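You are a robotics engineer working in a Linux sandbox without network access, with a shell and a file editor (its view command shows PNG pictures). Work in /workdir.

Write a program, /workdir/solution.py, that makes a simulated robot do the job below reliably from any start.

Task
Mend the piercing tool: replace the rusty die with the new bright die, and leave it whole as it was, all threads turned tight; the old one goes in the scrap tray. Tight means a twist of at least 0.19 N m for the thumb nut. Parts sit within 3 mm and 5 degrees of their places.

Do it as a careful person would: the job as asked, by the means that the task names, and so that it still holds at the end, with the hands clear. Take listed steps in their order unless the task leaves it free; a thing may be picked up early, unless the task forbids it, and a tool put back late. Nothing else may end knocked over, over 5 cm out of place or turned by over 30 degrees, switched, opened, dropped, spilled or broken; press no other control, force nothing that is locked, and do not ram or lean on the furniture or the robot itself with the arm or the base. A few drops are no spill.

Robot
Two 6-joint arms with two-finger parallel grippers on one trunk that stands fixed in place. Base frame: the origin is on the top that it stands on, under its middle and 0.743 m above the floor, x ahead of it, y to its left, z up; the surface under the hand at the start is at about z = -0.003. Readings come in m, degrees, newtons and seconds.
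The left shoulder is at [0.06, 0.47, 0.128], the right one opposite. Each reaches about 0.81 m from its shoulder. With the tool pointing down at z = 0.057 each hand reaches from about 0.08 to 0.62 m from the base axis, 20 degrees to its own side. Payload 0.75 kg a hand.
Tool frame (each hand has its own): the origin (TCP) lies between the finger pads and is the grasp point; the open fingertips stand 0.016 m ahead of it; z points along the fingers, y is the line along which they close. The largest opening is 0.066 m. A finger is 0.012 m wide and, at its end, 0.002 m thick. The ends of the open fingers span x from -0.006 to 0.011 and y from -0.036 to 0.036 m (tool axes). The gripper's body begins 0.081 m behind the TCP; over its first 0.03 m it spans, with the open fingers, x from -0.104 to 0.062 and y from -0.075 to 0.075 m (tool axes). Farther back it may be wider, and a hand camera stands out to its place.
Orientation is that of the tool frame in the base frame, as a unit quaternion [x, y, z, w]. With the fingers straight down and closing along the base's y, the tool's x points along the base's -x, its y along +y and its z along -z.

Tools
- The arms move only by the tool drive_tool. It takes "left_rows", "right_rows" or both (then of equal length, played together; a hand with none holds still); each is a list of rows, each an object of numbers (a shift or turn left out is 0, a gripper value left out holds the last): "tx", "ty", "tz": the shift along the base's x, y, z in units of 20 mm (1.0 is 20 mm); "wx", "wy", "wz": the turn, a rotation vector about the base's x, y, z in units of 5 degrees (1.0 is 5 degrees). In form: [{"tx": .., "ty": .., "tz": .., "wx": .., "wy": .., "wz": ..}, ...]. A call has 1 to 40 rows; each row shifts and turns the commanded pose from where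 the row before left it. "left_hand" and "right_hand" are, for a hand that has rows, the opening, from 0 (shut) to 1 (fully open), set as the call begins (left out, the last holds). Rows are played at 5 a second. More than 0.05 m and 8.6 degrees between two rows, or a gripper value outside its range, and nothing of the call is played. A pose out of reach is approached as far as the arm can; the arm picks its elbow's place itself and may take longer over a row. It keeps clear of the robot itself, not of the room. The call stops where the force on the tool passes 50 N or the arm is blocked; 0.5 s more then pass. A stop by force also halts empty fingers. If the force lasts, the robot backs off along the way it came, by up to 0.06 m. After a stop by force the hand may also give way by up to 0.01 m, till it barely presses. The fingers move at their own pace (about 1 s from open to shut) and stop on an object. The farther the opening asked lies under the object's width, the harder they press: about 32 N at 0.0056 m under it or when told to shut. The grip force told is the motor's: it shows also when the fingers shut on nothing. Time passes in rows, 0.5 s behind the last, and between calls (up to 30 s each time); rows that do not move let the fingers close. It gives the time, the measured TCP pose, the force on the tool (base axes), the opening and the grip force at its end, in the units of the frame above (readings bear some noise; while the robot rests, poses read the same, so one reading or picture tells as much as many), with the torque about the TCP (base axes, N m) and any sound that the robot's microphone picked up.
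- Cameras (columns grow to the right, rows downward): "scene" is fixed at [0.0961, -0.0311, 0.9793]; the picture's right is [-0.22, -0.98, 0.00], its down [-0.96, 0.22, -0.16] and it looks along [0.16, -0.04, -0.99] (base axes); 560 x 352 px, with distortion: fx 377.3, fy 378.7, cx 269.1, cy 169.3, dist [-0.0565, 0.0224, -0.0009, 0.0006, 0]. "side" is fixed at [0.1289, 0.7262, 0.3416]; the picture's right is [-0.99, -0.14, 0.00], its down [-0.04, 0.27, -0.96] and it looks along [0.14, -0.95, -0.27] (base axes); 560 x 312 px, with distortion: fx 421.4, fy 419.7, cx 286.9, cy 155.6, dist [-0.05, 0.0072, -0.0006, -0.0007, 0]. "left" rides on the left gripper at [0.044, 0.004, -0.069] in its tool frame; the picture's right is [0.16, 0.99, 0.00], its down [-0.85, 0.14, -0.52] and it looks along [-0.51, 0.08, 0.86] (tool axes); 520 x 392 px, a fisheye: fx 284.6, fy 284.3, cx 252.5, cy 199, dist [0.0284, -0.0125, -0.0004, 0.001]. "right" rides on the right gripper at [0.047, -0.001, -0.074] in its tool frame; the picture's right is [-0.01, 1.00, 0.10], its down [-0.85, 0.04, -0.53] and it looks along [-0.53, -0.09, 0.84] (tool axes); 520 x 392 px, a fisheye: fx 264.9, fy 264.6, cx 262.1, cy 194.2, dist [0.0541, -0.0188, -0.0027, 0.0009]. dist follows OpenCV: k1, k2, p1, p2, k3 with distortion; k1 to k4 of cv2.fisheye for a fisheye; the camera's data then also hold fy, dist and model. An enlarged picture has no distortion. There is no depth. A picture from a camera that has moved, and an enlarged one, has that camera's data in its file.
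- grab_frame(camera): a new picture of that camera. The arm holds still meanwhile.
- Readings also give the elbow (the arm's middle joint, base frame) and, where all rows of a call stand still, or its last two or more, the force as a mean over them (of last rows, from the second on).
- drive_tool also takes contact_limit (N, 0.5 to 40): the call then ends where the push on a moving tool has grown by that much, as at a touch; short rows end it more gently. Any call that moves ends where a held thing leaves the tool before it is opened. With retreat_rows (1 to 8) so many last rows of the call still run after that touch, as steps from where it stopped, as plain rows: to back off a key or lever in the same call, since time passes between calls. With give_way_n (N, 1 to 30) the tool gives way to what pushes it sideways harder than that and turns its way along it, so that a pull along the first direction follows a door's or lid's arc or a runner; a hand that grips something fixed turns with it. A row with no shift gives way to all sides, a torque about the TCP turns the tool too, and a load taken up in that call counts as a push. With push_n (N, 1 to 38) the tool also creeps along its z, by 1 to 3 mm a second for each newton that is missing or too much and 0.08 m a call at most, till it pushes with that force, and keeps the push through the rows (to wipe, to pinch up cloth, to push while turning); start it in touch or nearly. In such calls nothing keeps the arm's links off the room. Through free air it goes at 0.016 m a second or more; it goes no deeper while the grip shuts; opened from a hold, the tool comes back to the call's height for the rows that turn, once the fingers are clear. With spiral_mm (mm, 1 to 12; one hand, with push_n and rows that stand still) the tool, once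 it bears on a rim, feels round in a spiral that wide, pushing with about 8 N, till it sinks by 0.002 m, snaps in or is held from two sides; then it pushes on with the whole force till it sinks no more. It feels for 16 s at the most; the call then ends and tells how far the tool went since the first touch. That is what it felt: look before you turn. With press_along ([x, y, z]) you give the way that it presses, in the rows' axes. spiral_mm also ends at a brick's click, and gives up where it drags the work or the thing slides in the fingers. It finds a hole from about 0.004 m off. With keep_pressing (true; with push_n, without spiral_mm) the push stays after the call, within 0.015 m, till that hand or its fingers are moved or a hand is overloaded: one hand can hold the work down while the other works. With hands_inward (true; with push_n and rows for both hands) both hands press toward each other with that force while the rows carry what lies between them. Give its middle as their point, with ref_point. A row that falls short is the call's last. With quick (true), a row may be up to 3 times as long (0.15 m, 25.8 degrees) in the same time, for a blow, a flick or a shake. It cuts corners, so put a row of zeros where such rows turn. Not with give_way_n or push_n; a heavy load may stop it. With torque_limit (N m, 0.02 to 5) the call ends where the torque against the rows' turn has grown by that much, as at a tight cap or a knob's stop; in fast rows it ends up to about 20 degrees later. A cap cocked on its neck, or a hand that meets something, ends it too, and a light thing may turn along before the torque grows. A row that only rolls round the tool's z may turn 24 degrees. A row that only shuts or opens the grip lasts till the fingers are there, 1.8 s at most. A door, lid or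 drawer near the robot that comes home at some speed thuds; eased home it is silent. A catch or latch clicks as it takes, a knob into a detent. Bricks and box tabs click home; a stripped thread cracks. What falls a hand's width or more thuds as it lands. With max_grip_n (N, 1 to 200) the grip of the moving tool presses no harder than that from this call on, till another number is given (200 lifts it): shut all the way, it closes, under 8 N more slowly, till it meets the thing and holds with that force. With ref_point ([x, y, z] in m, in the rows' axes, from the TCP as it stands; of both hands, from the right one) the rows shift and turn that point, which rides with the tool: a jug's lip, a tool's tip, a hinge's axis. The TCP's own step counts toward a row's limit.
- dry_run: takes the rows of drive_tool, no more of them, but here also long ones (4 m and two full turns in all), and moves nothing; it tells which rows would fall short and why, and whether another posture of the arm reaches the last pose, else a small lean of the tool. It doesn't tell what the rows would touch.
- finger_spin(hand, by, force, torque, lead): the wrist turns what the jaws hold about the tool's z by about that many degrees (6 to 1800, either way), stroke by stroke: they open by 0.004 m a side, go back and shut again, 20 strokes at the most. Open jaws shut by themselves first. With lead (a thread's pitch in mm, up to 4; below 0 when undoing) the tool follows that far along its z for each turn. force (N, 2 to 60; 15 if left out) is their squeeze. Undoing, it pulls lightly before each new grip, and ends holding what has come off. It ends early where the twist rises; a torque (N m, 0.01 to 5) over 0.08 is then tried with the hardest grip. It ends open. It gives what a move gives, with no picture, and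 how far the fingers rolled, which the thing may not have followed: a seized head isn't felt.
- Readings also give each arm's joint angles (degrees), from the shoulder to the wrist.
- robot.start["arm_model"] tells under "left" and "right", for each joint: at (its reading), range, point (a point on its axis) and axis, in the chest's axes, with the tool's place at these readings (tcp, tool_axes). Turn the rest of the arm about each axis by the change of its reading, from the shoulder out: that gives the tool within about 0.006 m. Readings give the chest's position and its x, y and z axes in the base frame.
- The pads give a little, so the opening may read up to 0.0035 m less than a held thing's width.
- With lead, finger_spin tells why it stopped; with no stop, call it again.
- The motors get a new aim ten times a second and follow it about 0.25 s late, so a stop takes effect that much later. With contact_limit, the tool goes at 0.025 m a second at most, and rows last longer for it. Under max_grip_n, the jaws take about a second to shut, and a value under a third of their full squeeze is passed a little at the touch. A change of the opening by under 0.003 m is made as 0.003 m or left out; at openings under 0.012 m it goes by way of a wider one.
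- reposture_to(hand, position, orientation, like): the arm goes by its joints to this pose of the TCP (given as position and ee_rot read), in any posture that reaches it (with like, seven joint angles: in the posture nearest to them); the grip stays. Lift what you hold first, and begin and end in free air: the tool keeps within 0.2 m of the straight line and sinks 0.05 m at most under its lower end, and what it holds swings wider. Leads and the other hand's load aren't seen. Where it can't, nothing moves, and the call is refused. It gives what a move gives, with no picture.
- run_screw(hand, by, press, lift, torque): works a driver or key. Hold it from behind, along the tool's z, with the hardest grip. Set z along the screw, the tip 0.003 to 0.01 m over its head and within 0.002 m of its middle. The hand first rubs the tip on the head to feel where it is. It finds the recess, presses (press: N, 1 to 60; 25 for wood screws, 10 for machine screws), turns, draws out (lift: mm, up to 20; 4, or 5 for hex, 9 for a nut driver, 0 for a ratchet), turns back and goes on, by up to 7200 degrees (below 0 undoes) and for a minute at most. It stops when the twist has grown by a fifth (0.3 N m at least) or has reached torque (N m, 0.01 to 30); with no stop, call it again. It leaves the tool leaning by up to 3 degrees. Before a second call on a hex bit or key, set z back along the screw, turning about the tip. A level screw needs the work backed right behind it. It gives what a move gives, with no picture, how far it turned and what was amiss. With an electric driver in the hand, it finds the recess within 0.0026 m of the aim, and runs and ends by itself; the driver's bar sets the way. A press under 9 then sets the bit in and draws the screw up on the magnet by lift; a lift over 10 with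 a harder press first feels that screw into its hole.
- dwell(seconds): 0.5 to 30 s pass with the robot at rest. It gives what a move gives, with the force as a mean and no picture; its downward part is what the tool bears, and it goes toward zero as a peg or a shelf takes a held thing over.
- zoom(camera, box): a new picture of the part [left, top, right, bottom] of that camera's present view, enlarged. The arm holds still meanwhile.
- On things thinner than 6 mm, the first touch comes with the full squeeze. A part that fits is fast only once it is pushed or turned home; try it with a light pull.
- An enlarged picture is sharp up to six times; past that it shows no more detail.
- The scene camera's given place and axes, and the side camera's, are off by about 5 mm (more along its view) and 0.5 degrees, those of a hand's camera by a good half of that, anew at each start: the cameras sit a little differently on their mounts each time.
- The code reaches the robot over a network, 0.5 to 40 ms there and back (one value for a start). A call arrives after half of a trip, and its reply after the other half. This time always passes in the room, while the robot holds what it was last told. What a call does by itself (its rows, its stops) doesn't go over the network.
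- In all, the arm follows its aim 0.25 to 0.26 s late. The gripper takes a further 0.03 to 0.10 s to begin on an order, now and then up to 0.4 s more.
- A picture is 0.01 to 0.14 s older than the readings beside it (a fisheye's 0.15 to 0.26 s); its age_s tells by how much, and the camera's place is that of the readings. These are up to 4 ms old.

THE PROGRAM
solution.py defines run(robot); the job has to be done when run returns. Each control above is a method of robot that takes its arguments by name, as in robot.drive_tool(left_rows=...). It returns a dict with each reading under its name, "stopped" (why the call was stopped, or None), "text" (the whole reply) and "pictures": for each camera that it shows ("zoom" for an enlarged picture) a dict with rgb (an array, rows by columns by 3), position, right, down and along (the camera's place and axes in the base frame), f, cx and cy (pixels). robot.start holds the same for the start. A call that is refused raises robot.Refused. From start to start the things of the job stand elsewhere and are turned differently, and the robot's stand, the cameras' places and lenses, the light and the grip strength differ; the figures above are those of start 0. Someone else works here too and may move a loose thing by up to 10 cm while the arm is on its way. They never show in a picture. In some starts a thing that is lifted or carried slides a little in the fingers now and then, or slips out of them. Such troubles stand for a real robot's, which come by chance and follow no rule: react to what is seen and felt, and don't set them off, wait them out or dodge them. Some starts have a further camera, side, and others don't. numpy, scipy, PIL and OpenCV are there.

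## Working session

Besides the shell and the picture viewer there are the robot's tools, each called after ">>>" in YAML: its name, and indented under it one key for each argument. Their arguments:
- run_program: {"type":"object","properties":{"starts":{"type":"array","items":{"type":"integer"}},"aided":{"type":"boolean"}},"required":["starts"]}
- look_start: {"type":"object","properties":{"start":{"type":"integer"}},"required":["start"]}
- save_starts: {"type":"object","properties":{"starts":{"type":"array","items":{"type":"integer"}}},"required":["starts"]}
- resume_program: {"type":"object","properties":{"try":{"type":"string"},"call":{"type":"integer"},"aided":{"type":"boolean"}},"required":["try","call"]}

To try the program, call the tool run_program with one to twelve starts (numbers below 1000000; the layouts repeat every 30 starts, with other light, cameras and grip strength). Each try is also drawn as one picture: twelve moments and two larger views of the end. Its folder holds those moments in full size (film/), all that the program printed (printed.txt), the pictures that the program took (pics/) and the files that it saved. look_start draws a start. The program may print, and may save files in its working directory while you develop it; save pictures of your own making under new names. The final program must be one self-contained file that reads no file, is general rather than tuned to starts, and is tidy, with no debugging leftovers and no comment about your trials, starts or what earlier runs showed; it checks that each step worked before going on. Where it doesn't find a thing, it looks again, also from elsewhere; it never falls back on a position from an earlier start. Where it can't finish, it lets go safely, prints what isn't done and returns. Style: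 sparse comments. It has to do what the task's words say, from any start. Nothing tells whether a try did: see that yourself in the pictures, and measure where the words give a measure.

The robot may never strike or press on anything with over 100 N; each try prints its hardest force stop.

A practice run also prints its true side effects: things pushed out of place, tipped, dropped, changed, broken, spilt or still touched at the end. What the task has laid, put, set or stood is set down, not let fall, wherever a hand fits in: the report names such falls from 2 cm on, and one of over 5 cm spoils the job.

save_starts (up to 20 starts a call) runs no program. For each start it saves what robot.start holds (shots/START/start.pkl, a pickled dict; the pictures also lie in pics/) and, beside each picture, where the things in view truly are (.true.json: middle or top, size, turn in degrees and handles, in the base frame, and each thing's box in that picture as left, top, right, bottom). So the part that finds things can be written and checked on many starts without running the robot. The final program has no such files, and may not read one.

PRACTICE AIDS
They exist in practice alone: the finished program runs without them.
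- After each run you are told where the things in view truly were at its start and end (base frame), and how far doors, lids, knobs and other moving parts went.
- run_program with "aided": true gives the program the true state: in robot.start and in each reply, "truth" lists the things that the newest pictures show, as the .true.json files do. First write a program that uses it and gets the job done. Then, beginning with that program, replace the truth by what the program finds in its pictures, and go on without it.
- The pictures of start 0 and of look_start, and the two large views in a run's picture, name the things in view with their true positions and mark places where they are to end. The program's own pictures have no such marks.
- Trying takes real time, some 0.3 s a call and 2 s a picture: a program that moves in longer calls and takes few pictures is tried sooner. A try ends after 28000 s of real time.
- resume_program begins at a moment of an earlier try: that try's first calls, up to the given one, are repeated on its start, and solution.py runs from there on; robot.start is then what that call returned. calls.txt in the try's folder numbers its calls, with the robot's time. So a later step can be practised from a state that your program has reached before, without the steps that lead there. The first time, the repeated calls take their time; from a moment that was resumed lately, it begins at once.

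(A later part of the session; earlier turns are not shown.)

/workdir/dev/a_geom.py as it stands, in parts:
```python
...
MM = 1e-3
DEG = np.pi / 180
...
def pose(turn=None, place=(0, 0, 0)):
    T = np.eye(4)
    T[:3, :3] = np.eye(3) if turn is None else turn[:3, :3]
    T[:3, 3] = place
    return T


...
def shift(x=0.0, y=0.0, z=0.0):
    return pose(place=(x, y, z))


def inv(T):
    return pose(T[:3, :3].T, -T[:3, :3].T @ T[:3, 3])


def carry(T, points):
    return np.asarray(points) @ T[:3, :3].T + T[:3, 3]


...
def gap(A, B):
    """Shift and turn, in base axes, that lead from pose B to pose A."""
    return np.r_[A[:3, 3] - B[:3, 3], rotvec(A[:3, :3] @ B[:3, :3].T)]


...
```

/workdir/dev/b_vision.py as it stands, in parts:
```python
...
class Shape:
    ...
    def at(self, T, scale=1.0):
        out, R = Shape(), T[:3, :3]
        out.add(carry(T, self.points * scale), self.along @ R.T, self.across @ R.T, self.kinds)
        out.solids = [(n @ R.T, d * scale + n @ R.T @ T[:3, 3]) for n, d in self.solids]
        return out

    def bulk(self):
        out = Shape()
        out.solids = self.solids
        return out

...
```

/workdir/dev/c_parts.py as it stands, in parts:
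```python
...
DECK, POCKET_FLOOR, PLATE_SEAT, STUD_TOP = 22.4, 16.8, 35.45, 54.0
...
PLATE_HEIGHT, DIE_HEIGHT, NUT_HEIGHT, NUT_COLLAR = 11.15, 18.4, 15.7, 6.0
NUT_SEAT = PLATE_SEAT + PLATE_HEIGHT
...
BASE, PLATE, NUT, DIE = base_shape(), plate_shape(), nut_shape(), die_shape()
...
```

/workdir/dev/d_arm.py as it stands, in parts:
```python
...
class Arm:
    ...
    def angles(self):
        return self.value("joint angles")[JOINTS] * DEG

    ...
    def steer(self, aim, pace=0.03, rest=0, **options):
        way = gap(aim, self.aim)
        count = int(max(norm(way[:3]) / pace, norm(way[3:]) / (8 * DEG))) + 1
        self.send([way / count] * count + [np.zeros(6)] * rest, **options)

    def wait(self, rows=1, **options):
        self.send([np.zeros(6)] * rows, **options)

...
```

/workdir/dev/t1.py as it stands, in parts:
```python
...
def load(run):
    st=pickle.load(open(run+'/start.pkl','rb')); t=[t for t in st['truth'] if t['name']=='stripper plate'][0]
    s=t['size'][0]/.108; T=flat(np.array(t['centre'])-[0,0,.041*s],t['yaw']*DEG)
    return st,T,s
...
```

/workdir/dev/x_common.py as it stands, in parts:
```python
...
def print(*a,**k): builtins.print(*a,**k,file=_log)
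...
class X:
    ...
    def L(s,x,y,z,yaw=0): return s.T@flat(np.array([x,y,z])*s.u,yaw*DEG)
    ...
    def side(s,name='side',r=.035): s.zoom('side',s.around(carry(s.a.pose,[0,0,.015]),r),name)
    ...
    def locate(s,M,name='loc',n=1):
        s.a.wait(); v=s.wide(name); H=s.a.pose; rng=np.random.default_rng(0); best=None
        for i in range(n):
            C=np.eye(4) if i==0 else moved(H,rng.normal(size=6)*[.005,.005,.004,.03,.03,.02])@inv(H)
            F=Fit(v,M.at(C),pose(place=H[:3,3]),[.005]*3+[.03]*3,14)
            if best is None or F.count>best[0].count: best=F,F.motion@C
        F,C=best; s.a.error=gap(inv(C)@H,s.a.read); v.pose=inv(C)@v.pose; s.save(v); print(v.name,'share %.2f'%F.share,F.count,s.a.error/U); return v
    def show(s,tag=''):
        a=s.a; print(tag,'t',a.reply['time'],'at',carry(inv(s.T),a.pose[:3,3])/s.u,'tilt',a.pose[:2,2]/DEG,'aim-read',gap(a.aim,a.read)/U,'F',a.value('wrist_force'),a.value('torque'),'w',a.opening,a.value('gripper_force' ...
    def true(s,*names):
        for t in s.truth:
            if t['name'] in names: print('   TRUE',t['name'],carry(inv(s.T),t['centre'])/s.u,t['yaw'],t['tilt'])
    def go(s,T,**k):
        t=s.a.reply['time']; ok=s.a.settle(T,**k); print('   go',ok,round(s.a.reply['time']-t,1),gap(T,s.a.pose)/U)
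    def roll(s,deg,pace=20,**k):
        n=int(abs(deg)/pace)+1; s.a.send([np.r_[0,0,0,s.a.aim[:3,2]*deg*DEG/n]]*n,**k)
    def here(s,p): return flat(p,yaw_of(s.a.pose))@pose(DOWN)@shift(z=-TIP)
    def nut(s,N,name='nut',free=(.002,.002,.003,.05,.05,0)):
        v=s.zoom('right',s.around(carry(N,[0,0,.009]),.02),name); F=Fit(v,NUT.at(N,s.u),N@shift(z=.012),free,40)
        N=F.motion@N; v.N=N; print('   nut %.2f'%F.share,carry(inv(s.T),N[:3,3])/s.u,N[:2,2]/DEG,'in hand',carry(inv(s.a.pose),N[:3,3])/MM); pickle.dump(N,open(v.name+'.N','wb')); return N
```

```bash
cd /workdir && ls -la . runs runs/009_start4 | head -120; cat build.sh mont.py summ.py dev/dbg.py dev/ba.py; tail -30 runs/009_start4/log.txt
```

```text
.:
total 68
drwxr-xr-x  8 agent agent  4096 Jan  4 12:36 .
drwxr-xr-x 22 root  root   4096 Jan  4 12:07 ..
drwxr-xr-x  2 agent agent  4096 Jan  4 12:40 __pycache__
-rwxr-xr-x  1 agent agent   135 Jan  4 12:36 build.sh
drwxr-xr-x  2 agent agent  4096 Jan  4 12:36 dev
-rw-r--r--  1 agent agent   645 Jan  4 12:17 mont.py
drwxr-xr-x  2 agent agent  4096 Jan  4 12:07 pics
drwxr-xr-x 16 agent agent  4096 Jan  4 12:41 runs
drwxr-xr-x 32 agent agent  4096 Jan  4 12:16 shots
-rw-r--r--  1 agent agent 23675 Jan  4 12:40 solution.py
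drwxr-xr-x  3 agent agent  4096 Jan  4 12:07 start0
-rw-r--r--  1 agent agent   491 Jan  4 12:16 summ.py

runs:
total 64
drwxr-xr-x 16 agent agent 4096 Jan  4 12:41 .
drwxr-xr-x  8 agent agent 4096 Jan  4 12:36 ..
drwxr-xr-x  4 agent agent 4096 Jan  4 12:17 003_start4
drwxr-xr-x  4 agent agent 4096 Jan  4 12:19 004_start4
drwxr-xr-x  4 agent agent 4096 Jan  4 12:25 005_start0
drwxr-xr-x  4 agent agent 4096 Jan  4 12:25 005_start12
drwxr-xr-x  4 agent agent 4096 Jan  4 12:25 005_start4
drwxr-xr-x  4 agent agent 4096 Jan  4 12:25 005_start7
drwxr-xr-x  4 agent agent 4096 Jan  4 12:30 006_start0
drwxr-xr-x  4 agent agent 4096 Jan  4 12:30 006_start12
drwxr-xr-x  4 agent agent 4096 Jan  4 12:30 006_start7
drwxr-xr-x  4 agent agent 4096 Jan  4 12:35 007_start0
drwxr-xr-x  4 agent agent 4096 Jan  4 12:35 007_start13
drwxr-xr-x  4 agent agent 4096 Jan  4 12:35 007_start7
drwxr-xr-x  4 agent agent 4096 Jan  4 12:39 008_start4
drwxr-xr-x  4 agent agent 4096 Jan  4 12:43 009_start4

runs/009_start4:
total 26184
drwxr-xr-x  4 agent agent    4096 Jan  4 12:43 .
drwxr-xr-x 16 agent agent    4096 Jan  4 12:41 ..
-rw-r--r--  1 agent agent  813388 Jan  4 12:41 001_tips.pkl
-rw-r--r--  1 agent agent  331222 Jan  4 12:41 001_tips.png
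-rw-r--r--  1 agent agent  813388 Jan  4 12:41 002_loc.pkl
-rw-r--r--  1 agent agent  282110 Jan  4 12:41 002_loc.png
-rw-r--r--  1 agent agent  813388 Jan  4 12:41 003_loc.pkl
-rw-r--r--  1 agent agent  273912 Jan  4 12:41 003_loc.png
-rw-r--r--  1 agent agent     278 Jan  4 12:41 004_nut.N
-rw-r--r--  1 agent agent  813388 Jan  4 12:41 004_nut.pkl
-rw-r--r--  1 agent agent  270909 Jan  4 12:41 004_nut.png
-rw-r--r--  1 agent agent     278 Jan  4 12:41 005_nut.N
-rw-r--r--  1 agent agent  813388 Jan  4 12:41 005_nut.pkl
-rw-r--r--  1 agent agent  271976 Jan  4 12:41 005_nut.png
-rw-r--r--  1 agent agent     278 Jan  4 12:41 006_nut.N
-rw-r--r--  1 agent agent  813388 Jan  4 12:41 006_nut.pkl
-rw-r--r--  1 agent agent  270607 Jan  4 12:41 006_nut.png
-rw-r--r--  1 agent agent     278 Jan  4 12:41 007_nut.N
-rw-r--r--  1 agent agent  813388 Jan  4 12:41 007_nut.pkl
-rw-r--r--  1 agent agent  268583 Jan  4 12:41 007_nut.png
-rw-r--r--  1 agent agent     278 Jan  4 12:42 008_nut.N
-rw-r--r--  1 agent agent  813388 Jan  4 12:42 008_nut.pkl
-rw-r--r--  1 agent agent  263781 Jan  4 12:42 008_nut.png
-rw-r--r--  1 agent agent     278 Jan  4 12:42 009_nut.N
-rw-r--r--  1 agent agent  813388 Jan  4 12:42 009_nut.pkl
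-rw-r--r--  1 agent agent  267333 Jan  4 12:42 009_nut.png
-rw-r--r--  1 agent agent     278 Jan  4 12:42 010_nut.N
-rw-r--r--  1 agent agent  813388 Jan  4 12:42 010_nut.pkl
-rw-r--r--  1 agent agent  263643 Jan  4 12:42 010_nut.png
-rw-r--r--  1 agent agent     278 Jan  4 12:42 011_nut.N
-rw-r--r--  1 agent agent  813388 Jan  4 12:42 011_nut.pkl
-rw-r--r--  1 agent agent  264384 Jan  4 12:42 011_nut.png
-rw-r--r--  1 agent agent  526348 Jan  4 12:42 012_side.pkl
-rw-r--r--  1 agent agent  230943 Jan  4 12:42 012_side.png
-rw-r--r--  1 agent agent  813388 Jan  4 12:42 013_loc.pkl
-rw-r--r--  1 agent agent  290016 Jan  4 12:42 013_loc.png
-rw-r--r--  1 agent agent  526348 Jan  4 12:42 014_side.pkl
-rw-r--r--  1 agent agent  231658 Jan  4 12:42 014_side.png
-rw-r--r--  1 agent agent     278 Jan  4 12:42 015_nut.N
-rw-r--r--  1 agent agent  813388 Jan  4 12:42 015_nut.pkl
-rw-r--r--  1 agent agent  276765 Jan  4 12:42 015_nut.png
-rw-r--r--  1 agent agent  813388 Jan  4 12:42 016_loc.pkl
-rw-r--r--  1 agent agent  272172 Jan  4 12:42 016_loc.png
-rw-r--r--  1 agent agent     278 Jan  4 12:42 017_nut.N
-rw-r--r--  1 agent agent  813388 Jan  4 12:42 017_nut.pkl
-rw-r--r--  1 agent agent  268770 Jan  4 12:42 017_nut.png
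-rw-r--r--  1 agent agent  813388 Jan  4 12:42 018_stud.pkl
-rw-r--r--  1 agent agent  260873 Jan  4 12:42 018_stud.png
-rw-r--r--  1 agent agent  813388 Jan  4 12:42 019_loc.pkl
-rw-r--r--  1 agent agent  282389 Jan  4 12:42 019_loc.png
-rw-r--r--  1 agent agent     278 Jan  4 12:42 020_nut.N
-rw-r--r--  1 agent agent  813388 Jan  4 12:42 020_nut.pkl
-rw-r--r--  1 agent agent  278531 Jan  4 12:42 020_nut.png
-rw-r--r--  1 agent agent  813388 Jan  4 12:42 021_stud.pkl
-rw-r--r--  1 agent agent  259678 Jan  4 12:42 021_stud.png
-rw-r--r--  1 agent agent  813388 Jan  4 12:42 022_loc.pkl
-rw-r--r--  1 agent agent  289250 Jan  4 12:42 022_loc.png
-rw-r--r--  1 agent agent     278 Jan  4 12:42 023_nut.N
-rw-r--r--  1 agent agent  813388 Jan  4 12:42 023_nut.pkl
-rw-r--r--  1 agent agent  282024 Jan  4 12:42 023_nut.png
-rw-r--r--  1 agent agent  813388 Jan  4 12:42 024_stud.pkl
-rw-r--r--  1 agent agent  259496 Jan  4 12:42 024_stud.png
-rw-r--r--  1 agent agent    2565 Jan  1  1970 calls.txt
drwxr-xr-x  2 agent agent    4096 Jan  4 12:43 film
-rw-r--r--  1 agent agent 1159571 Jan  1  1970 film.png
-rw-r--r--  1 agent agent    7253 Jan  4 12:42 log.txt
drwxr-xr-x  2 agent agent    4096 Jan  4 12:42 pics
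-rw-r--r--  1 agent agent       0 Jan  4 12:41 printed.txt
-rw-r--r--  1 agent agent   23675 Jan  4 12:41 solution.py
#!/bin/bash
cd /workdir/dev; cat a_geom.py b_vision.py c_parts.py d_arm.py "$@" > ../solution.py; python3 -m py_compile ../solution.py
import sys
from PIL import Image, ImageDraw
def mont(files,out,cols=3,scale=1.0):
    ims=[Image.open(f).convert('RGB') for f in files]
    w=int(max(i.width for i in ims)*scale);h=int(max(i.height for i in ims)*scale)
    W=Image.new('RGB',(w*min(cols,len(ims)),h*((len(ims)+cols-1)//cols)))
    for k,i in enumerate(ims):
        i=i.resize((int(i.width*scale),int(i.height*scale)),Image.LANCZOS)
        ImageDraw.Draw(i).text((3,3),'/'.join(files[k].split('/')[-3:]),fill=(255,255,0))
        W.paste(i,(w*(k%cols),h*(k//cols)))
    W.save(out)
if __name__=='__main__':
    mont(sys.argv[4:],sys.argv[1],int(sys.argv[2]),float(sys.argv[3]))
import json,glob,pickle,numpy as np
for s in range(30):
    T={}
    for f in sorted(glob.glob(f'shots/{s}/pics/*.true.json')):
        for t in json.load(open(f))['things']:
            if 'centre' in t: T[(t['name'],tuple(t['centre']))]=t
    d=pickle.load(open(f'shots/{s}/start.pkl','rb'))
    print('==',s,list(d['pictures']),d['left_position'],d['right_position'])
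    for k in sorted(T):
        t=T[k]; print('   ',t['name'],t['centre'],t['size'],t['yaw'],t['tilt'],t['foot_top_z'])
def overlay(view, fits, name=None, k=2, gamma=0.7):
    im=(255*(view.rgb/255.)**gamma).astype(np.uint8)
    im=cv2.resize(im,None,fx=k,fy=k,interpolation=cv2.INTER_CUBIC)
    for f in fits:
        for p,w in zip(f.edges.pixels,f.weights):
            cv2.circle(im,tuple(np.round(((p+.5)*k-.5)*16).astype(int).tolist()),16,(0,255,0) if w>.4 else (255,0,0),-1,cv2.LINE_AA,4)
    if name: cv2.imwrite(name,im[...,::-1])
    return im
def sheet(ims,name,cols=3):
    h=max(i.shape[0] for i in ims);w=max(i.shape[1] for i in ims)
    W=np.zeros((h*((len(ims)+cols-1)//cols),w*cols,3),np.uint8)
    for k,i in enumerate(ims): W[h*(k//cols):h*(k//cols)+i.shape[0],w*(k%cols):w*(k%cols)+i.shape[1]]=i
    cv2.imwrite(name,W[...,::-1])
def bundle(model,D,items,T,s,fixed=(),blurs=(4,3,3,2,2,1.5,1,1,1),prior=3.0):
    """items: list of dict(view, H); view.pose updated in place"""
    D=dict(D); keys=[k for k in D if k not in fixed]; D0=dict(D)
    for blur in blurs:
        M=model(D).at(T,s*MM); dM=[(model({**D,k:D[k]+.01}).at(T,s*MM).points-M.points)/.01 for k in keys]
        A=np.eye(len(keys))/prior**2; g=-np.array([D[k]-D0[k] for k in keys])/prior**2; keep=[]
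        for it in items:
            v=it['view']; E=Edges(v,M+v.cover,10); f,w=E.match(np.zeros(len(E.index)),blur)
            def dp(dP): return np.sum((v.project(E.points+dP*1e-2)-E.pixels)*E.normals,1)/1e-2
            c=it['H'][:3,3]
            Jd=np.column_stack([dp(d[E.index]) for d in dM])
            Jp=np.column_stack([dp(e*MM) for e in np.eye(3)]+[dp(np.cross(e*DEG,E.points-c)) for e in np.eye(3)])
            P=np.linalg.inv((Jp.T*w)@Jp+np.eye(6)*.01); X=(Jd.T*w)@Jp
            A+=(Jd.T*w)@Jd-X@P@X.T; g+=(Jd.T*w)@f-X@P@((Jp.T*w)@f); keep.append((it,P,X,(Jp.T*w)@f)); it['share']=np.mean(w>.4); it['rms']=np.sqrt(np.sum(w*f*f)/w.sum())
        dx=np.linalg.solve(A,g)
        for k,d in zip(keys,dx): D[k]+=d
        for it,P,X,gp in keep:
            x=P@(gp-X.T@dx)*([MM]*3+[DEG]*3); C=inv(moved(it['H'],x)@inv(it['H']))
            it['H']=C@it['H']; it['view'].pose=C@it['view'].pose; it['view'].cover=it['view'].cover.at(C)
    return D
class Chain:
    def __init__(s,start,side='right'):
        m=start['arm_model'][side]; s.use=[0,1,3,4,5,6]; c=np.array(start['chest position'])
        s.q0=np.array(m['at'])[s.use]*DEG; s.pts=np.array(m['point'])[s.use]+c; s.ax=unit(np.array(m['axis'])[s.use])
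        s.T0=pose(rot(rotvec(np.array(m['tool_axes']).T)),np.array(m['tcp'])+c)
    def fk(s,q):
        T=np.eye(4); ax=[];pt=[]
        for a,p,d in zip(s.ax,s.pts,q-s.q0):
            ax.append(T[:3,:3]@a); pt.append(carry(T,p)); R=rot(a*d); T=T@pose(R,p-R@p)
        T=T@s.T0; ax=np.array(ax)
        return T,np.vstack([np.cross(ax,T[:3,3]-np.array(pt)).T,ax.T])
    def ik(s,T,q):
        q=q.copy()
        for i in range(8):
            F,J=s.fk(q); q+=np.linalg.solve(J,gap(T,F))
        return q
   nut 0.57 [39.07 -0.31 52.26] [-0.74 -1.32] in hand [ 0.9  -0.29 20.14]
   TRUE thumb nut [-40.65   0.45  56.03] 45.0 0
   TRUE thumb nut [39.72 -0.55 59.78] -43.0 0
back t 92.1 at [41.64 -1.16 72.68] tilt [0.49 0.49] aim-read [ 3.89  5.01  0.26  1.83 -0.56 -0.73] F [-1.8 -2.6 -0.1] [ 0.01 -0.08  0.01] w 0.0426 0.1 j6 148 None []
   go True 6.3 [-0.28 -0.29 -0.18 -0.19 -0.01 -0.09]
shut t 99.3 at [39.84 -0.13 71.55] tilt [-0.1   0.11] aim-read [ 2.31  1.81  1.54  1.95 -0.74 -0.24] F [2.7 2.1 1.1] [ 0.   -0.04  0.05] w 0.0264 32.4 j6 148 None []
rolled t 103.2 at [39.94 -0.21 72.21] tilt [-0.83  1.01] aim-read [ 2.41  1.91  0.84  1.05 -1.49  0.47] F [ 0.7  0.1 -0.6] [ 0.34  0.02 -0.08] w 0.0264 33.6 j6 -152 None []
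pull t 104.3 at [40.02 -0.11 72.39] tilt [-1.09  0.6 ] aim-read [ 2.31  2.01 12.64  1.46 -1.74  0.25] F [  6.2   9.1 -27.7] [ 0.3  -0.26 -0.03] w 0.0262 32.5 j6 -153 None []
   nut 0.73 [39.03  0.33 53.39] [-0.88 -1.31] in hand [ 1.22 -0.22 20.23]
   TRUE thumb nut [-40.65   0.45  56.03] 45.0 0
   TRUE thumb nut [39.72 -0.55 60.72] -106.0 0
back t 110.8 at [42.79 -0.38 72.68] tilt [0.14 0.02] aim-read [ 2.91  4.91  0.34  2.04 -0.5  -0.24] F [-1.7 -2.8 -0.2] [ 0.04  0.04 -0.01] w 0.0422 0.0 j6 148 None []
   go True 0.7 [0.02 0.21 0.42 0.06 0.06 0.41]
shut t 112.6 at [39.57 -0.25 72.3 ] tilt [0.14 0.01] aim-read [ 2.81  5.1   0.03  1.83 -0.32  0.27] F [-1.6 -3.6 -0.2] [0.02 0.02 0.06] w 0.0262 33.5 j6 149 None []
rolled t 116.3 at [39.07 -0.02 72.86] tilt [-1.29  0.44] aim-read [ 2.51  4.6  -0.57  1.42 -1.76  0.99] F [-1.5 -3.3  1. ] [-0.04  0.04 -0.02] w 0.0261 33.3 j6 -152 None []
pull t 117.4 at [40.56 -0.71 77.93] tilt [-1.73 -0.25] aim-read [ 3.41  6.1   6.03  2.11 -2.19  0.41] F [-0.9  0.2 -2.8] [ 0.   -0.09 -0.02] w 0.0261 32.8 j6 -152 None []
   nut 0.61 [40.14 -0.47 59.48] [-1.49 -1.12] in hand [ 1.03 -0.08 19.73]
   TRUE thumb nut [-40.65   0.45  56.03] 45.0 0
   TRUE thumb nut [40.75 -1.38 66.36] -167.0 0
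up t 119.7 at [39.66 -1.18 96.72] tilt [-2.5   0.05] aim-read [ 5.15  3.85  6.38  2.39 -2.01 -0.01] F [ 0.   0.1 -3.6] [ 0.   -0.06 -0.02] w 0.0261 33.0 j6 -153 None []
013_loc share 0.96 387 [-0.96 -1.97 -0.83  0.45  0.57 -0.41]
   nut 0.63 [39.22 -0.51 79.16] [-1.   -1.41] in hand [ 1.35 -0.1  19.4 ]
   TRUE thumb nut [-40.65   0.45  56.03] 45.0 0
   TRUE thumb nut [39.82 -1.48 86.08] -167.0 1
016_loc share 0.78 285 [-1.17 -2.02 -0.56  0.57  0.83 -0.32]
   nut 0.65 [36.92  0.37 82.26] [0.38 1.5 ] in hand [ 1.27 -0.14 19.56]
019_loc share 0.88 315 [-1.33 -1.55 -0.55  0.66  0.62 -0.4 ]
   nut 0.60 [37.58  1.59 81.77] [ 3.97 -1.23] in hand [ 1.18  0.11 19.64]
022_loc share 0.91 332 [-0.72 -1.49 -0.95  0.64  0.69 -0.26]
   nut 0.60 [38.61  0.94 83.07] [ 1.24 -4.11] in hand [ 1.16  0.12 19.68]
```

View /workdir/start0/pics/000_scene.png

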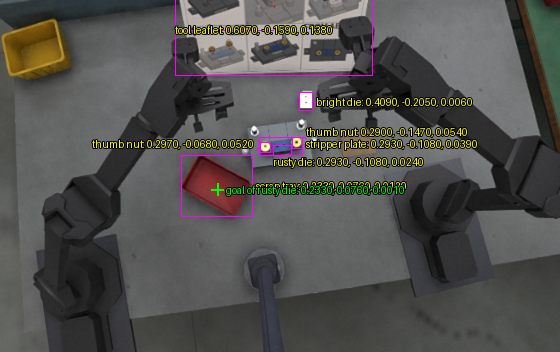

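```bash
cd /workdir && python3 mont.py /tmp/m.png 3 1 runs/009_start4/002_loc.png runs/009_start4/003_loc.png runs/009_start4/013_loc.png runs/009_start4/014_side.png runs/009_start4/015_nut.png runs/009_start4/021_stud.png
```

```text
(no output)
```

View /tmp/m.png

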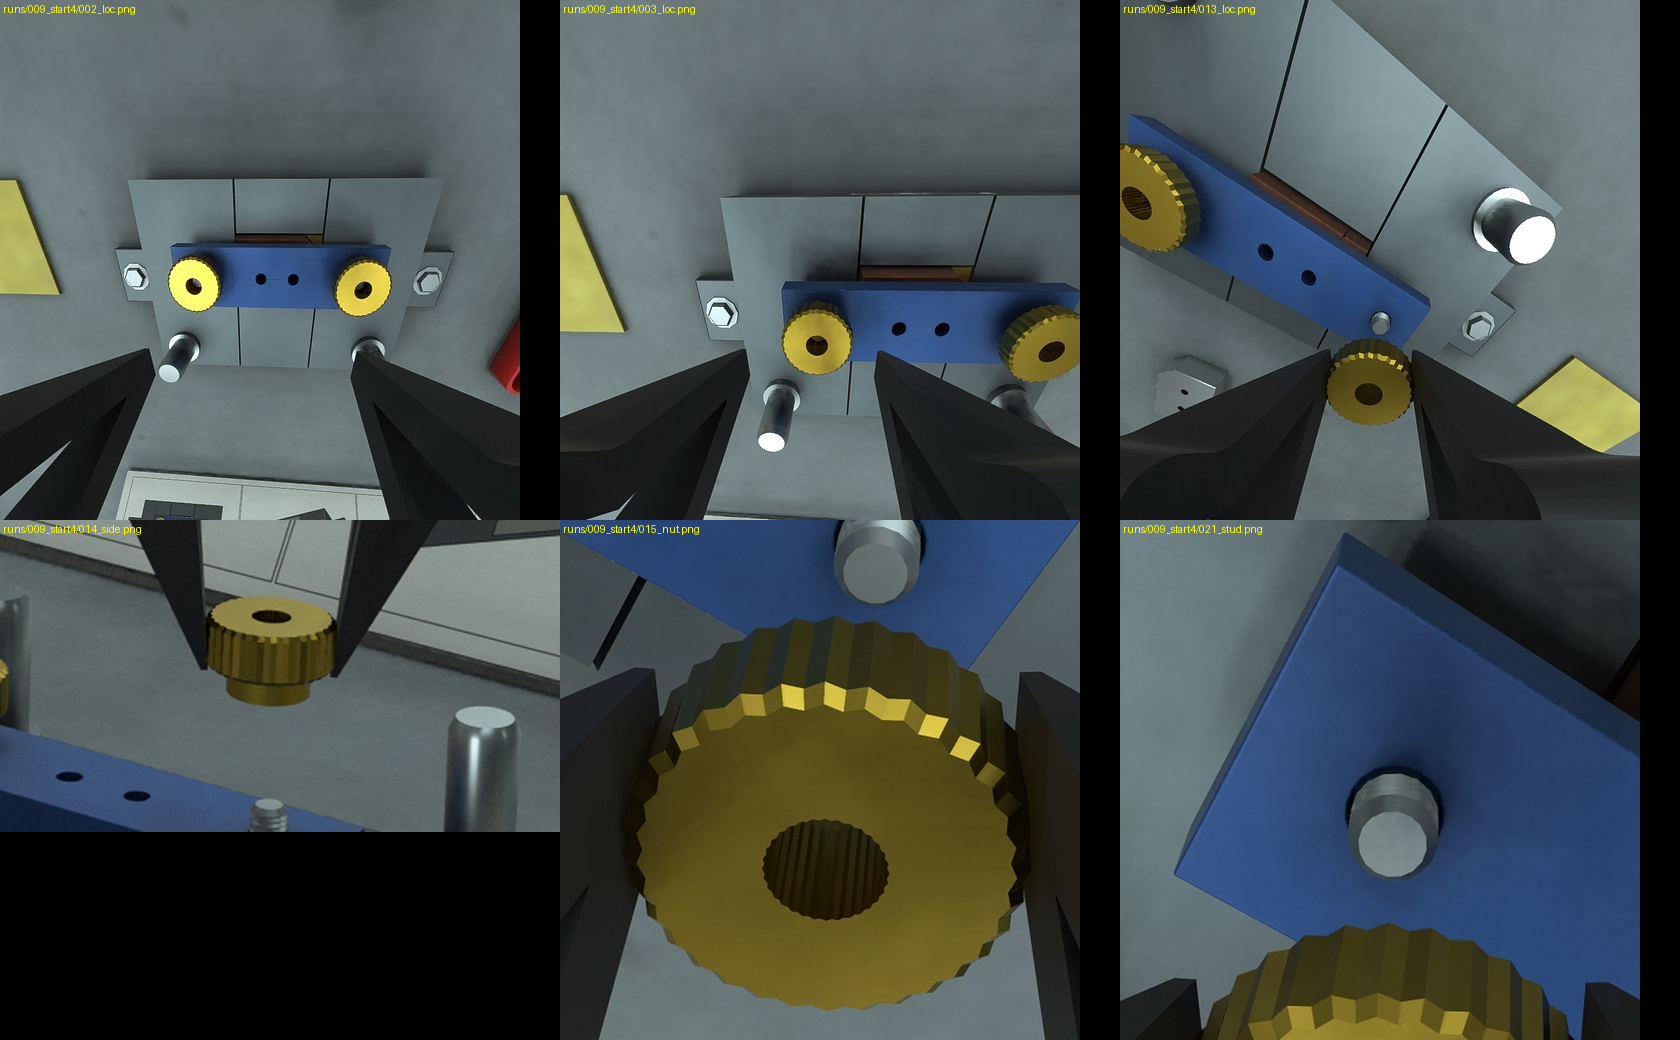

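```bash
cd /workdir && tail -8 runs/009_start4/calls.txt; cat > dev/e5.py <<'EOF'
class P:
    def __init__(s,r,start): s._r=r; s.start=start
    def __getattr__(s,k): return getattr(s._r,k)
def run(robot):
    import os; builtins.print(os.getcwd(), os.listdir('.'), os.path.exists('/workdir/shots/4/start.pkl'), list(robot.start))
EOF
./build.sh x_common.py e5.py
```

```text
120 124.9 s zoom
121 125.0 s zoom
122 125.0 s zoom
123 126.5 s drive_tool
124 127.2 s drive_tool
125 127.2 s zoom
126 127.3 s zoom
127 127.3 s zoom
```

>>> resume_program:
  try: "009_start4"
  call: 127
  aided: true

```text
start 4: the program ran to its end; ended at 127 s after 0 calls; force stops 0; side effects: pt nut1 is still touched; picture: runs/010_start4/film.png
truly, at the start (base frame, m): bright die middle [0.122, -0.12, 0.002], turned 174.0 degrees; stripper plate middle [0.254, -0.173, 0.036], turned -96.0 degrees; thumb nut middle [0.259, -0.13, 0.052], turned 45.0 degrees; thumb nut middle [0.249, -0.215, 0.051], turned -96.0 degrees; rusty die middle [0.254, -0.173, 0.02], turned -96.0 degrees; scrap tray top [0.31, 0.07, -0.004], turned -100.0 degrees; die bench bin middle [0.658, 0.402, 0.02], turned -108.0 degrees; tool leaflet middle [0.574, -0.177, 0.116], turned -98.0 degrees
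truly, at the end (base frame, m): bright die middle [0.122, -0.12, 0.002], turned 174.0 degrees; stripper plate middle [0.254, -0.173, 0.036], turned -96.0 degrees; thumb nut middle [0.259, -0.13, 0.052], turned 45.0 degrees; thumb nut middle [0.251, -0.215, 0.088], turned -77.0 degrees; rusty die middle [0.254, -0.173, 0.02], turned -96.0 degrees; scrap tray top [0.31, 0.07, -0.004], turned -100.0 degrees; scrap tray middle [0.31, 0.07, 0.006], turned -100.0 degrees; tool leaflet middle [0.574, -0.177, 0.116], turned -98.0 degrees; die bench bin middle [0.658, 0.402, 0.02], turned -108.0 degrees
/workdir/runs/010_start4 ['log.txt', '.link', 'solution.py', 'printed.txt', 'pics'] True ['stopped', 'text', 'time', 'left_position', 'left_ee_rot', 'left_wrist_force', 'left_torque', 'left_gripper_width', 'left_gripper_force', 'left_joint angles', 'left_elbow', 'right_position', 'right_ee_rot', 'right_wrist_force', 'right_torque', 'right_gripper_width', 'right_gripper_force', 'right_joint angles', 'right_elbow', 'chest position', 'chest axes', '5.45 times; it has an f, cx and cy of its own', 'truth', 'pictures', 'arm_model']
```

```bash
cd /workdir && cat > dev/e5.py <<'EOF'
class PX:
    def __init__(s,r,start): s._r=r; s.start=start
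    def __getattr__(s,k): return getattr(s._r,k)
def restore(robot,n,last):
    import json
    st=pickle.load(open(f'/workdir/shots/{n}/start.pkl','rb')); st['truth']=json.load(open(f'/workdir/shots/{n}/pics/000_scene.true.json'))['things']; st['left_position']=[0,.4,0]
    x=X(PX(robot,st)); a=x.a; a.reply=robot.start; a.aim=a.read
    d=pickle.load(open(last,'rb')); a.error=gap(d['H'],a.read); a.mount=inv(d['H'])@d['cam']; return x
def run(robot):
    x=restore(robot,4,'/workdir/runs/009_start4/022_loc.pkl'); a=x.a; L=x.L
    N=pickle.load(open('/workdir/runs/009_start4/023_nut.N','rb')); Hn=inv(a.pose)@N
    M=BASE.at(x.T,x.u)+PLATE.at(L(0,0,PLATE_SEAT),x.u)+DIE.at(L(0,0,POCKET_FLOOR),x.u).bulk()+NUT.at(L(-40,0,NUT_SEAT+1),x.u).bulk()
    x.show(); x.roll(-150-a.angles[5]/DEG)
    def tgt(z):
        H=x.here(L(40,0,z)[:3,3]); H[:3,3]+=L(40,0,z)[:3,3]-(H@Hn)[:3,3]; return H
    x.go(tgt(75)); x.locate(M); x.go(tgt(75)); x.locate(M); Hn=inv(a.pose)@x.nut(a.pose@Hn); x.true('thumb nut')
    x.go(tgt(57),side=.3*MM); a.wait(); x.nut(a.pose@Hn); x.true('thumb nut'); x.side()
    for i in range(4):
        a.steer(shift(z=-.002)@a.aim); x.show('down'); 
    a.wait(); x.nut(a.pose@Hn); x.true('thumb nut'); x.side()
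    for i in range(10):
        x.roll(300,torque_limit=.25); x.show('rolled'); a.wait(); x.show('w'); N=x.nut(a.pose@Hn); x.true('thumb nut')
        if a.angles[5]<130*DEG: break
        a.wait(hand=.64); x.side(); x.true('thumb nut'); x.roll(-150-a.angles[5]/DEG)
        z=carry(inv(x.T),N[:3,3])[2]/x.u
        x.go(x.here(L(40,0,z+NUT_COLLAR-2)[:3,3])); a.wait(hand=0); x.show('shut')
    for i in range(10):
        x.roll(1); x.show('creep'); 
    x.nut(a.pose@Hn); x.true('thumb nut')
EOF
./build.sh x_common.py e5.py
```

```text
(no output)
```

>>> resume_program:
  try: "009_start4"
  call: 127
  aided: true

```text
start 4: the program ran to its end; ended at 238 s after 111 calls; force stops 0; side effects: pt nut1 is still touched; picture: runs/011_start4/film.png
truly, at the start (base frame, m): bright die middle [0.122, -0.12, 0.002], turned 174.0 degrees; stripper plate middle [0.254, -0.173, 0.036], turned -96.0 degrees; thumb nut middle [0.259, -0.13, 0.052], turned 45.0 degrees; thumb nut middle [0.249, -0.215, 0.051], turned -96.0 degrees; rusty die middle [0.254, -0.173, 0.02], turned -96.0 degrees; scrap tray top [0.31, 0.07, -0.004], turned -100.0 degrees; die bench bin middle [0.658, 0.402, 0.02], turned -108.0 degrees; tool leaflet middle [0.574, -0.177, 0.116], turned -98.0 degrees
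truly, at the end (base frame, m): bright die middle [0.122, -0.12, 0.002], turned 174.0 degrees; stripper plate middle [0.254, -0.173, 0.036], turned -96.0 degrees; thumb nut middle [0.259, -0.13, 0.052], turned 45.0 degrees; thumb nut middle [0.249, -0.215, 0.051], turned -51.0 degrees; rusty die middle [0.254, -0.173, 0.02], turned -96.0 degrees; scrap tray top [0.31, 0.07, -0.004], turned -100.0 degrees; scrap tray middle [0.31, 0.07, 0.006], turned -100.0 degrees; tool leaflet middle [0.574, -0.177, 0.116], turned -98.0 degrees; die bench bin middle [0.658, 0.402, 0.02], turned -108.0 degrees
```

```bash
cd /workdir && cat runs/011_start4/log.txt | grep -v -- '-40.65' | cut -c1-330
```

```text
 t 127.3 at [ 39.77   1.61 101.53] tilt [-0.59  0.58] aim-read [0. 0. 0. 0. 0. 0.] F [-1.8 -4.  -1.7] [ 0.06 -0.04  0.02] w 0.0261 32.7 j6 118 None ['5.45 times; it has an f, cx and cy of its own']
   go True 2.8 [0.25 0.31 0.33 0.11 0.27 0.13]
001_loc share 0.95 408 [-1.   -2.08 -0.98  0.34  0.64 -0.36]
   go True 4.3 [ 0.13 -0.3   0.26 -0.11 -0.01  0.34]
002_loc share 0.95 410 [-1.01 -2.07 -0.92  0.3   0.63 -0.3 ]
   nut 0.67 [39.49  0.14 75.13] [-3.93 -0.72] in hand [ 1.42  0.12 19.44]
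   TRUE thumb nut [39.82 -1.48 82.32] -171.0 2
   go False 8.5 [ 0.69 -0.4  -0.2  -0.02 -0.22 -0.14]
   nut 0.62 [40.41 -0.86 56.78] [-3.2  -1.14] in hand [ 1.18 -0.17 19.88]
   TRUE thumb nut [40.75 -1.38 64.48] -171.0 2
down t 149.2 at [40.63 -1.4  74.79] tilt [-0.07 -0.18] aim-read [ 1.07 -3.19 -3.14  1.39  0.28 -0.65] F [-0.7 -0.4  0.1] [-0.03  0.05  0.02] w 0.0261 33.1 j6 -148 None []
down t 149.9 at [40.31 -0.21 74.04] tilt [ 0.02 -0.05] aim-read [-0.23 -3.39 -4.34  1.25  0.37 -0.53] F [ 0.2 -1.   0.1] [-0.07  0.05  0.01] w 0.0261 33.4 j6 -148 None []
down t 150.6 at [40.12 -0.23 72.63] tilt [-0.09 -0.07] aim-read [-0.23 -3.59 -4.84  1.27  0.26 -0.42] F [0.2 0.7 1.9] [-0.12  0.15  0.03] w 0.0261 33.0 j6 -148 None []
down t 151.3 at [40.13 -0.32 72.63] tilt [ 0.02 -0.05] aim-read [-0.13 -3.59 -6.84  1.25  0.37 -0.42] F [-0.1  0.3 10.5] [-0.28  0.22 -0.01] w 0.0261 33.2 j6 -148 None []
   nut 0.63 [39.51  0.65 54.08] [-2.14 -0.92] in hand [ 1.13 -0.17 19.76]
   TRUE thumb nut [39.72 -0.55 61.66] -172.0 0
rolled t 155.7 at [40.4  -0.2  70.85] tilt [0.24 1.05] aim-read [-0.23 -3.29 -4.94  0.16  0.59 -0.77] F [-2.1 -2.8  3.6] [ 0.21 -0.07  0.05] w 0.0261 32.7 j6 152 None []
w t 156.4 at [40.4  -0.2  70.85] tilt [0.33 1.12] aim-read [-0.23 -3.29 -4.94  0.09  0.68 -0.2 ] F [-1.6 -1.6  3.1] [ 0.06 -0.05  0.08] w 0.0261 33.2 j6 152 None []
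   nut 0.68 [38.87 -0.12 53.03] [-0.98 -2.96] in hand [ 1.26 -0.04 19.  ]
   TRUE thumb nut [39.72 -0.55 60.72] -113.0 0
   TRUE thumb nut [39.72 -0.55 60.72] -113.0 0
   go True 4.3 [-0.04  0.31 -0.21 -0.2   0.09 -0.13]
shut t 167.5 at [40.12 -0.23 72.25] tilt [-0.02  0.18] aim-read [ 0.12 -3.76 -0.46  1.74  0.09 -0.39] F [0.9 2.8 0. ] [-0.02 -0.03  0.02] w 0.0261 32.9 j6 -148 None []
rolled t 171.2 at [40.5  -0.19 71.69] tilt [0.26 1.38] aim-read [ 0.12 -3.36  0.14  0.55  0.38 -1.06] F [0.6 4.  0.1] [ 0.05 -0.44  0.06] w 0.0261 32.8 j6 150 None []
w t 171.9 at [40.5  -0.19 71.69] tilt [0.26 1.37] aim-read [ 0.12 -3.36  0.14  0.55  0.37 -0.66] F [0.4 2.6 0.6] [ 0.05 -0.44  0.12] w 0.0261 33.2 j6 150 None []
   nut 0.62 [38.96 -0.02 52.42] [-1.25 -2.37] in hand [ 1.14  0.11 20.55]
   TRUE thumb nut [39.72 -0.55 59.78] -53.0 0
   TRUE thumb nut [39.72 -0.55 59.78] -53.0 0
   go True 0.7 [ 0.16 -0.39  0.84  0.16  0.04  0.22]
shut t 178.4 at [39.81  0.02 70.66] tilt [ 0.17 -0.25] aim-read [ 0.    0.59 -2.02  1.66  0.37  0.2 ] F [-1.3 -3.2  1.2] [-0.01  0.    0.07] w 0.0261 32.9 j6 -147 None []
rolled t 182.1 at [40.1  -0.04 69.25] tilt [-0.2   0.51] aim-read [ 0.1   0.89 -0.52  0.91 -0.01 -0.05] F [-0.3 -2.1 -0.2] [0.14 0.08 0.03] w 0.0261 32.5 j6 152 None []
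w t 182.8 at [40.11 -0.14 69.25] tilt [-0.2   0.51] aim-read [ 0.2   0.89 -0.52  0.9  -0.02  0.27] F [-0.9 -1.6 -0.2] [0.04 0.1  0.06] w 0.0261 33.0 j6 152 None []
   nut 0.75 [38.35 -0.04 51.89] [-0.76 -2.41] in hand [ 1.73  0.1  18.5 ]
   TRUE thumb nut [39.72 -0.55 58.84] 7.0 0
   TRUE thumb nut [39.72 -0.55 57.9 ] 7.0 0
   go True 0.8 [ 0.36  0.31 -0.23 -0.12  0.23 -0.11]
shut t 189.3 at [40.27 -0.69 71.03] tilt [0.11 0.09] aim-read [ 0.36 -3.9  -0.06  1.75  0.38 -0.3 ] F [ 1.4  3.  -0.2] [ 0.02 -0.04  0.05] w 0.0261 32.7 j6 -149 None []
rolled t 193.0 at [40.78 -0.16 70.47] tilt [0.19 1.63] aim-read [-0.14 -3.3   0.54  0.22  0.46 -0.86] F [ 0.4  2.  -0.3] [ 0.11 -0.39  0.04] w 0.0261 32.9 j6 150 None []
w t 193.7 at [40.78 -0.16 70.47] tilt [0.19 1.62] aim-read [-0.14 -3.3   0.54  0.22  0.45 -0.37] F [-0.1  2.3 -0.4] [ 0.09 -0.18  0.09] w 0.0261 33.4 j6 150 None []
   nut 0.65 [38.57 -0.03 50.64] [-1.26 -2.71] in hand [ 1.75  0.09 21.18]
   TRUE thumb nut [39.72 -0.55 56.97] 67.0 0
   TRUE thumb nut [39.72 -0.55 56.97] 68.0 0
   go True 1.4 [ 0.26  0.21 -0.86 -0.06 -0.    0.22]
shut t 200.8 at [39.73 -0.08 70.94] tilt [0.23 0.11] aim-read [0.3  0.95 2.84 2.13 0.02 0.24] F [ 0.2 -0.3 -0.3] [ 0.03  0.13 -0.04] w 0.0261 33.0 j6 -147 None []
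rolled t 204.5 at [39.84 -0.26 70.19] tilt [-0.08  1.07] aim-read [ 0.5   1.05  3.64  1.17 -0.28 -0.23] F [1.4 1.3 0.5] [ 0.12 -0.1   0.03] w 0.0261 33.0 j6 151 None []
w t 205.2 at [39.84 -0.26 70.19] tilt [-0.08  1.07] aim-read [ 0.5   1.05  3.64  1.17 -0.28 -0.07] F [1.3 1.5 0.4] [0.06 0.   0.07] w 0.0261 33.0 j6 151 None []
   nut 0.57 [38.28 -0.22 49.78] [-0.62 -3.11] in hand [ 1.27  0.06 21.76]
   TRUE thumb nut [39.72 -0.55 56.03] 128.0 0
   TRUE thumb nut [39.72 -0.55 56.03] 128.0 0
   go True 0.7 [-0.04  0.01  0.02  0.02  0.14 -0.  ]
shut t 211.8 at [40.39 -0.96 67.65] tilt [-0.07 -0.18] aim-read [ 1.04 -4.53 -4.5   1.04  0.65 -0.31] F [-1.5  0.3  1.6] [-0.08 -0.06 -0.01] w 0.0262 33.0 j6 -149 None []
rolled t 215.5 at [40.95 -0.05 66.62] tilt [-0.02  0.83] aim-read [ 0.14 -3.83 -3.4   0.03  0.69 -0.59] F [-2.3 -1.4  2.2] [ 0.26 -0.24  0.05] w 0.0262 33.1 j6 150 None []
w t 216.2 at [40.95 -0.05 66.62] tilt [-0.02  0.83] aim-read [ 0.14 -3.83 -3.4   0.03  0.69 -0.18] F [-1.7 -1.5  1.8] [ 0.15 -0.09  0.08] w 0.0262 33.7 j6 151 None []
   nut 0.60 [38.72 -0.26 48.15] [-0.03 -3.14] in hand [ 2.09 -0.24 19.7 ]
   TRUE thumb nut [39.72 -0.55 55.09] -172.0 0
   TRUE thumb nut [39.72 -0.55 55.09] -172.0 0
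   go True 4.6 [ 0.36  0.31  0.2   0.2  -0.18 -0.1 ]
shut t 226.7 at [40.05 -0.43 66.71] tilt [-0.18 -0.2 ] aim-read [ 2.06 -1.02 -1.21  1.56  0.19 -0.06] F [-2.9 -3.4  1. ] [ 0.02 -0.03  0.05] w 0.0261 32.7 j6 -148 None []
rolled t 230.0 at [39.73 -0.93 65.87] tilt [-1.62  1.42] aim-read [  2.56  -1.42  -0.31  -0.47   0.15 -66.12] F [-1.   1.8 -0.3] [-0.11  0.05 -0.66] w 0.0262 33.0 j6 83 stopped in row 15 (right hand): the torque grew by the amount asked; the commanded pose is now the measured one ['stopped in row 15 (right hand): the torque grew
w t 230.7 at [39.63 -0.94 65.87] tilt [-1.62  1.41] aim-read [  2.56  -1.52  -0.31  -0.47   0.16 -66.48] F [-1.2  1.7  0.6] [-0.32  0.16 -0.54] w 0.0261 33.1 j6 83 None []
   nut 0.66 [39.05 -2.18 48.49] [ 3.41 -2.39] in hand [ 0.77 -0.13 18.55]
   TRUE thumb nut [39.72 -0.55 55.09] -50.0 0
creep t 231.4 at [39.63 -0.94 65.87] tilt [-1.65  1.3 ] aim-read [  2.56  -1.52  -0.31  -0.4    0.09 -67.59] F [ 0.3  1.2 -0.5] [ 0.    0.01 -0.03] w 0.0261 33.4 j6 83 None []
creep t 232.1 at [39.63 -0.94 65.87] tilt [-1.54  1.27] aim-read [  2.56  -1.52  -0.31  -0.31   0.19 -68.48] F [-1.5  0.1 -0.1] [ 0.25 -0.12  0.3 ] w 0.0261 33.0 j6 83 None []
creep t 232.8 at [39.64 -1.03 65.87] tilt [-1.35  1.1 ] aim-read [  2.66  -1.52  -0.31  -0.05   0.27 -68.76] F [0.7 1.1 1.1] [ 0.02 -0.03  0.47] w 0.0261 33.0 j6 84 None []
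creep t 233.5 at [39.56 -1.14 65.87] tilt [-1.23  1.08] aim-read [  2.76  -1.62  -0.31   0.04   0.36 -69.17] F [-0.2  0.4 -0.3] [ 0.09 -0.03  0.49] w 0.0261 32.9 j6 85 None []
creep t 234.2 at [39.63 -0.94 65.87] tilt [-1.22  1.08] aim-read [  2.56  -1.52  -0.31   0.04   0.36 -69.09] F [-0.5  1.2  0.4] [ 0.04 -0.04  0.55] w 0.0261 33.0 j6 86 None []
creep t 234.9 at [39.63 -0.94 65.87] tilt [-1.22  1.08] aim-read [  2.56  -1.52  -0.31   0.04   0.38 -69.72] F [0.4 0.  0.5] [-0.03 -0.1   0.58] w 0.0261 32.9 j6 86 None []
creep t 235.6 at [39.71 -0.74 65.87] tilt [-1.21  1.09] aim-read [  2.36  -1.42  -0.31   0.04   0.38 -69.17] F [-0.5  0.7  1.9] [ 0.06 -0.04  0.59] w 0.0261 32.8 j6 88 None []
creep t 236.3 at [39.71 -0.74 65.87] tilt [-1.25  0.98] aim-read [  2.36  -1.42  -0.31   0.11   0.3  -69.95] F [0.8 1.4 0. ] [-0.03 -0.08  0.61] w 0.0261 33.0 j6 88 None []
creep t 237.1 at [39.72 -0.84 65.87] tilt [-1.24  0.99] aim-read [  2.46  -1.42  -0.31   0.11   0.31 -69.97] F [1.  1.1 0.5] [-0.14  0.03  0.59] w 0.0261 32.9 j6 89 None []
creep t 237.8 at [39.8  -0.73 65.87] tilt [-1.23  0.99] aim-read [  2.36  -1.32  -0.31   0.11   0.32 -69.77] F [ 0.7 -0.5  0.5] [ 0.06 -0.15  0.64] w 0.0261 33.7 j6 90 None []
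   nut 0.57 [39.3  -1.08 47.56] [ 1.62 -2.63] in hand [ 0.06  0.24 19.51]
   TRUE thumb nut [39.72 -0.55 55.09] -51.0 0
```

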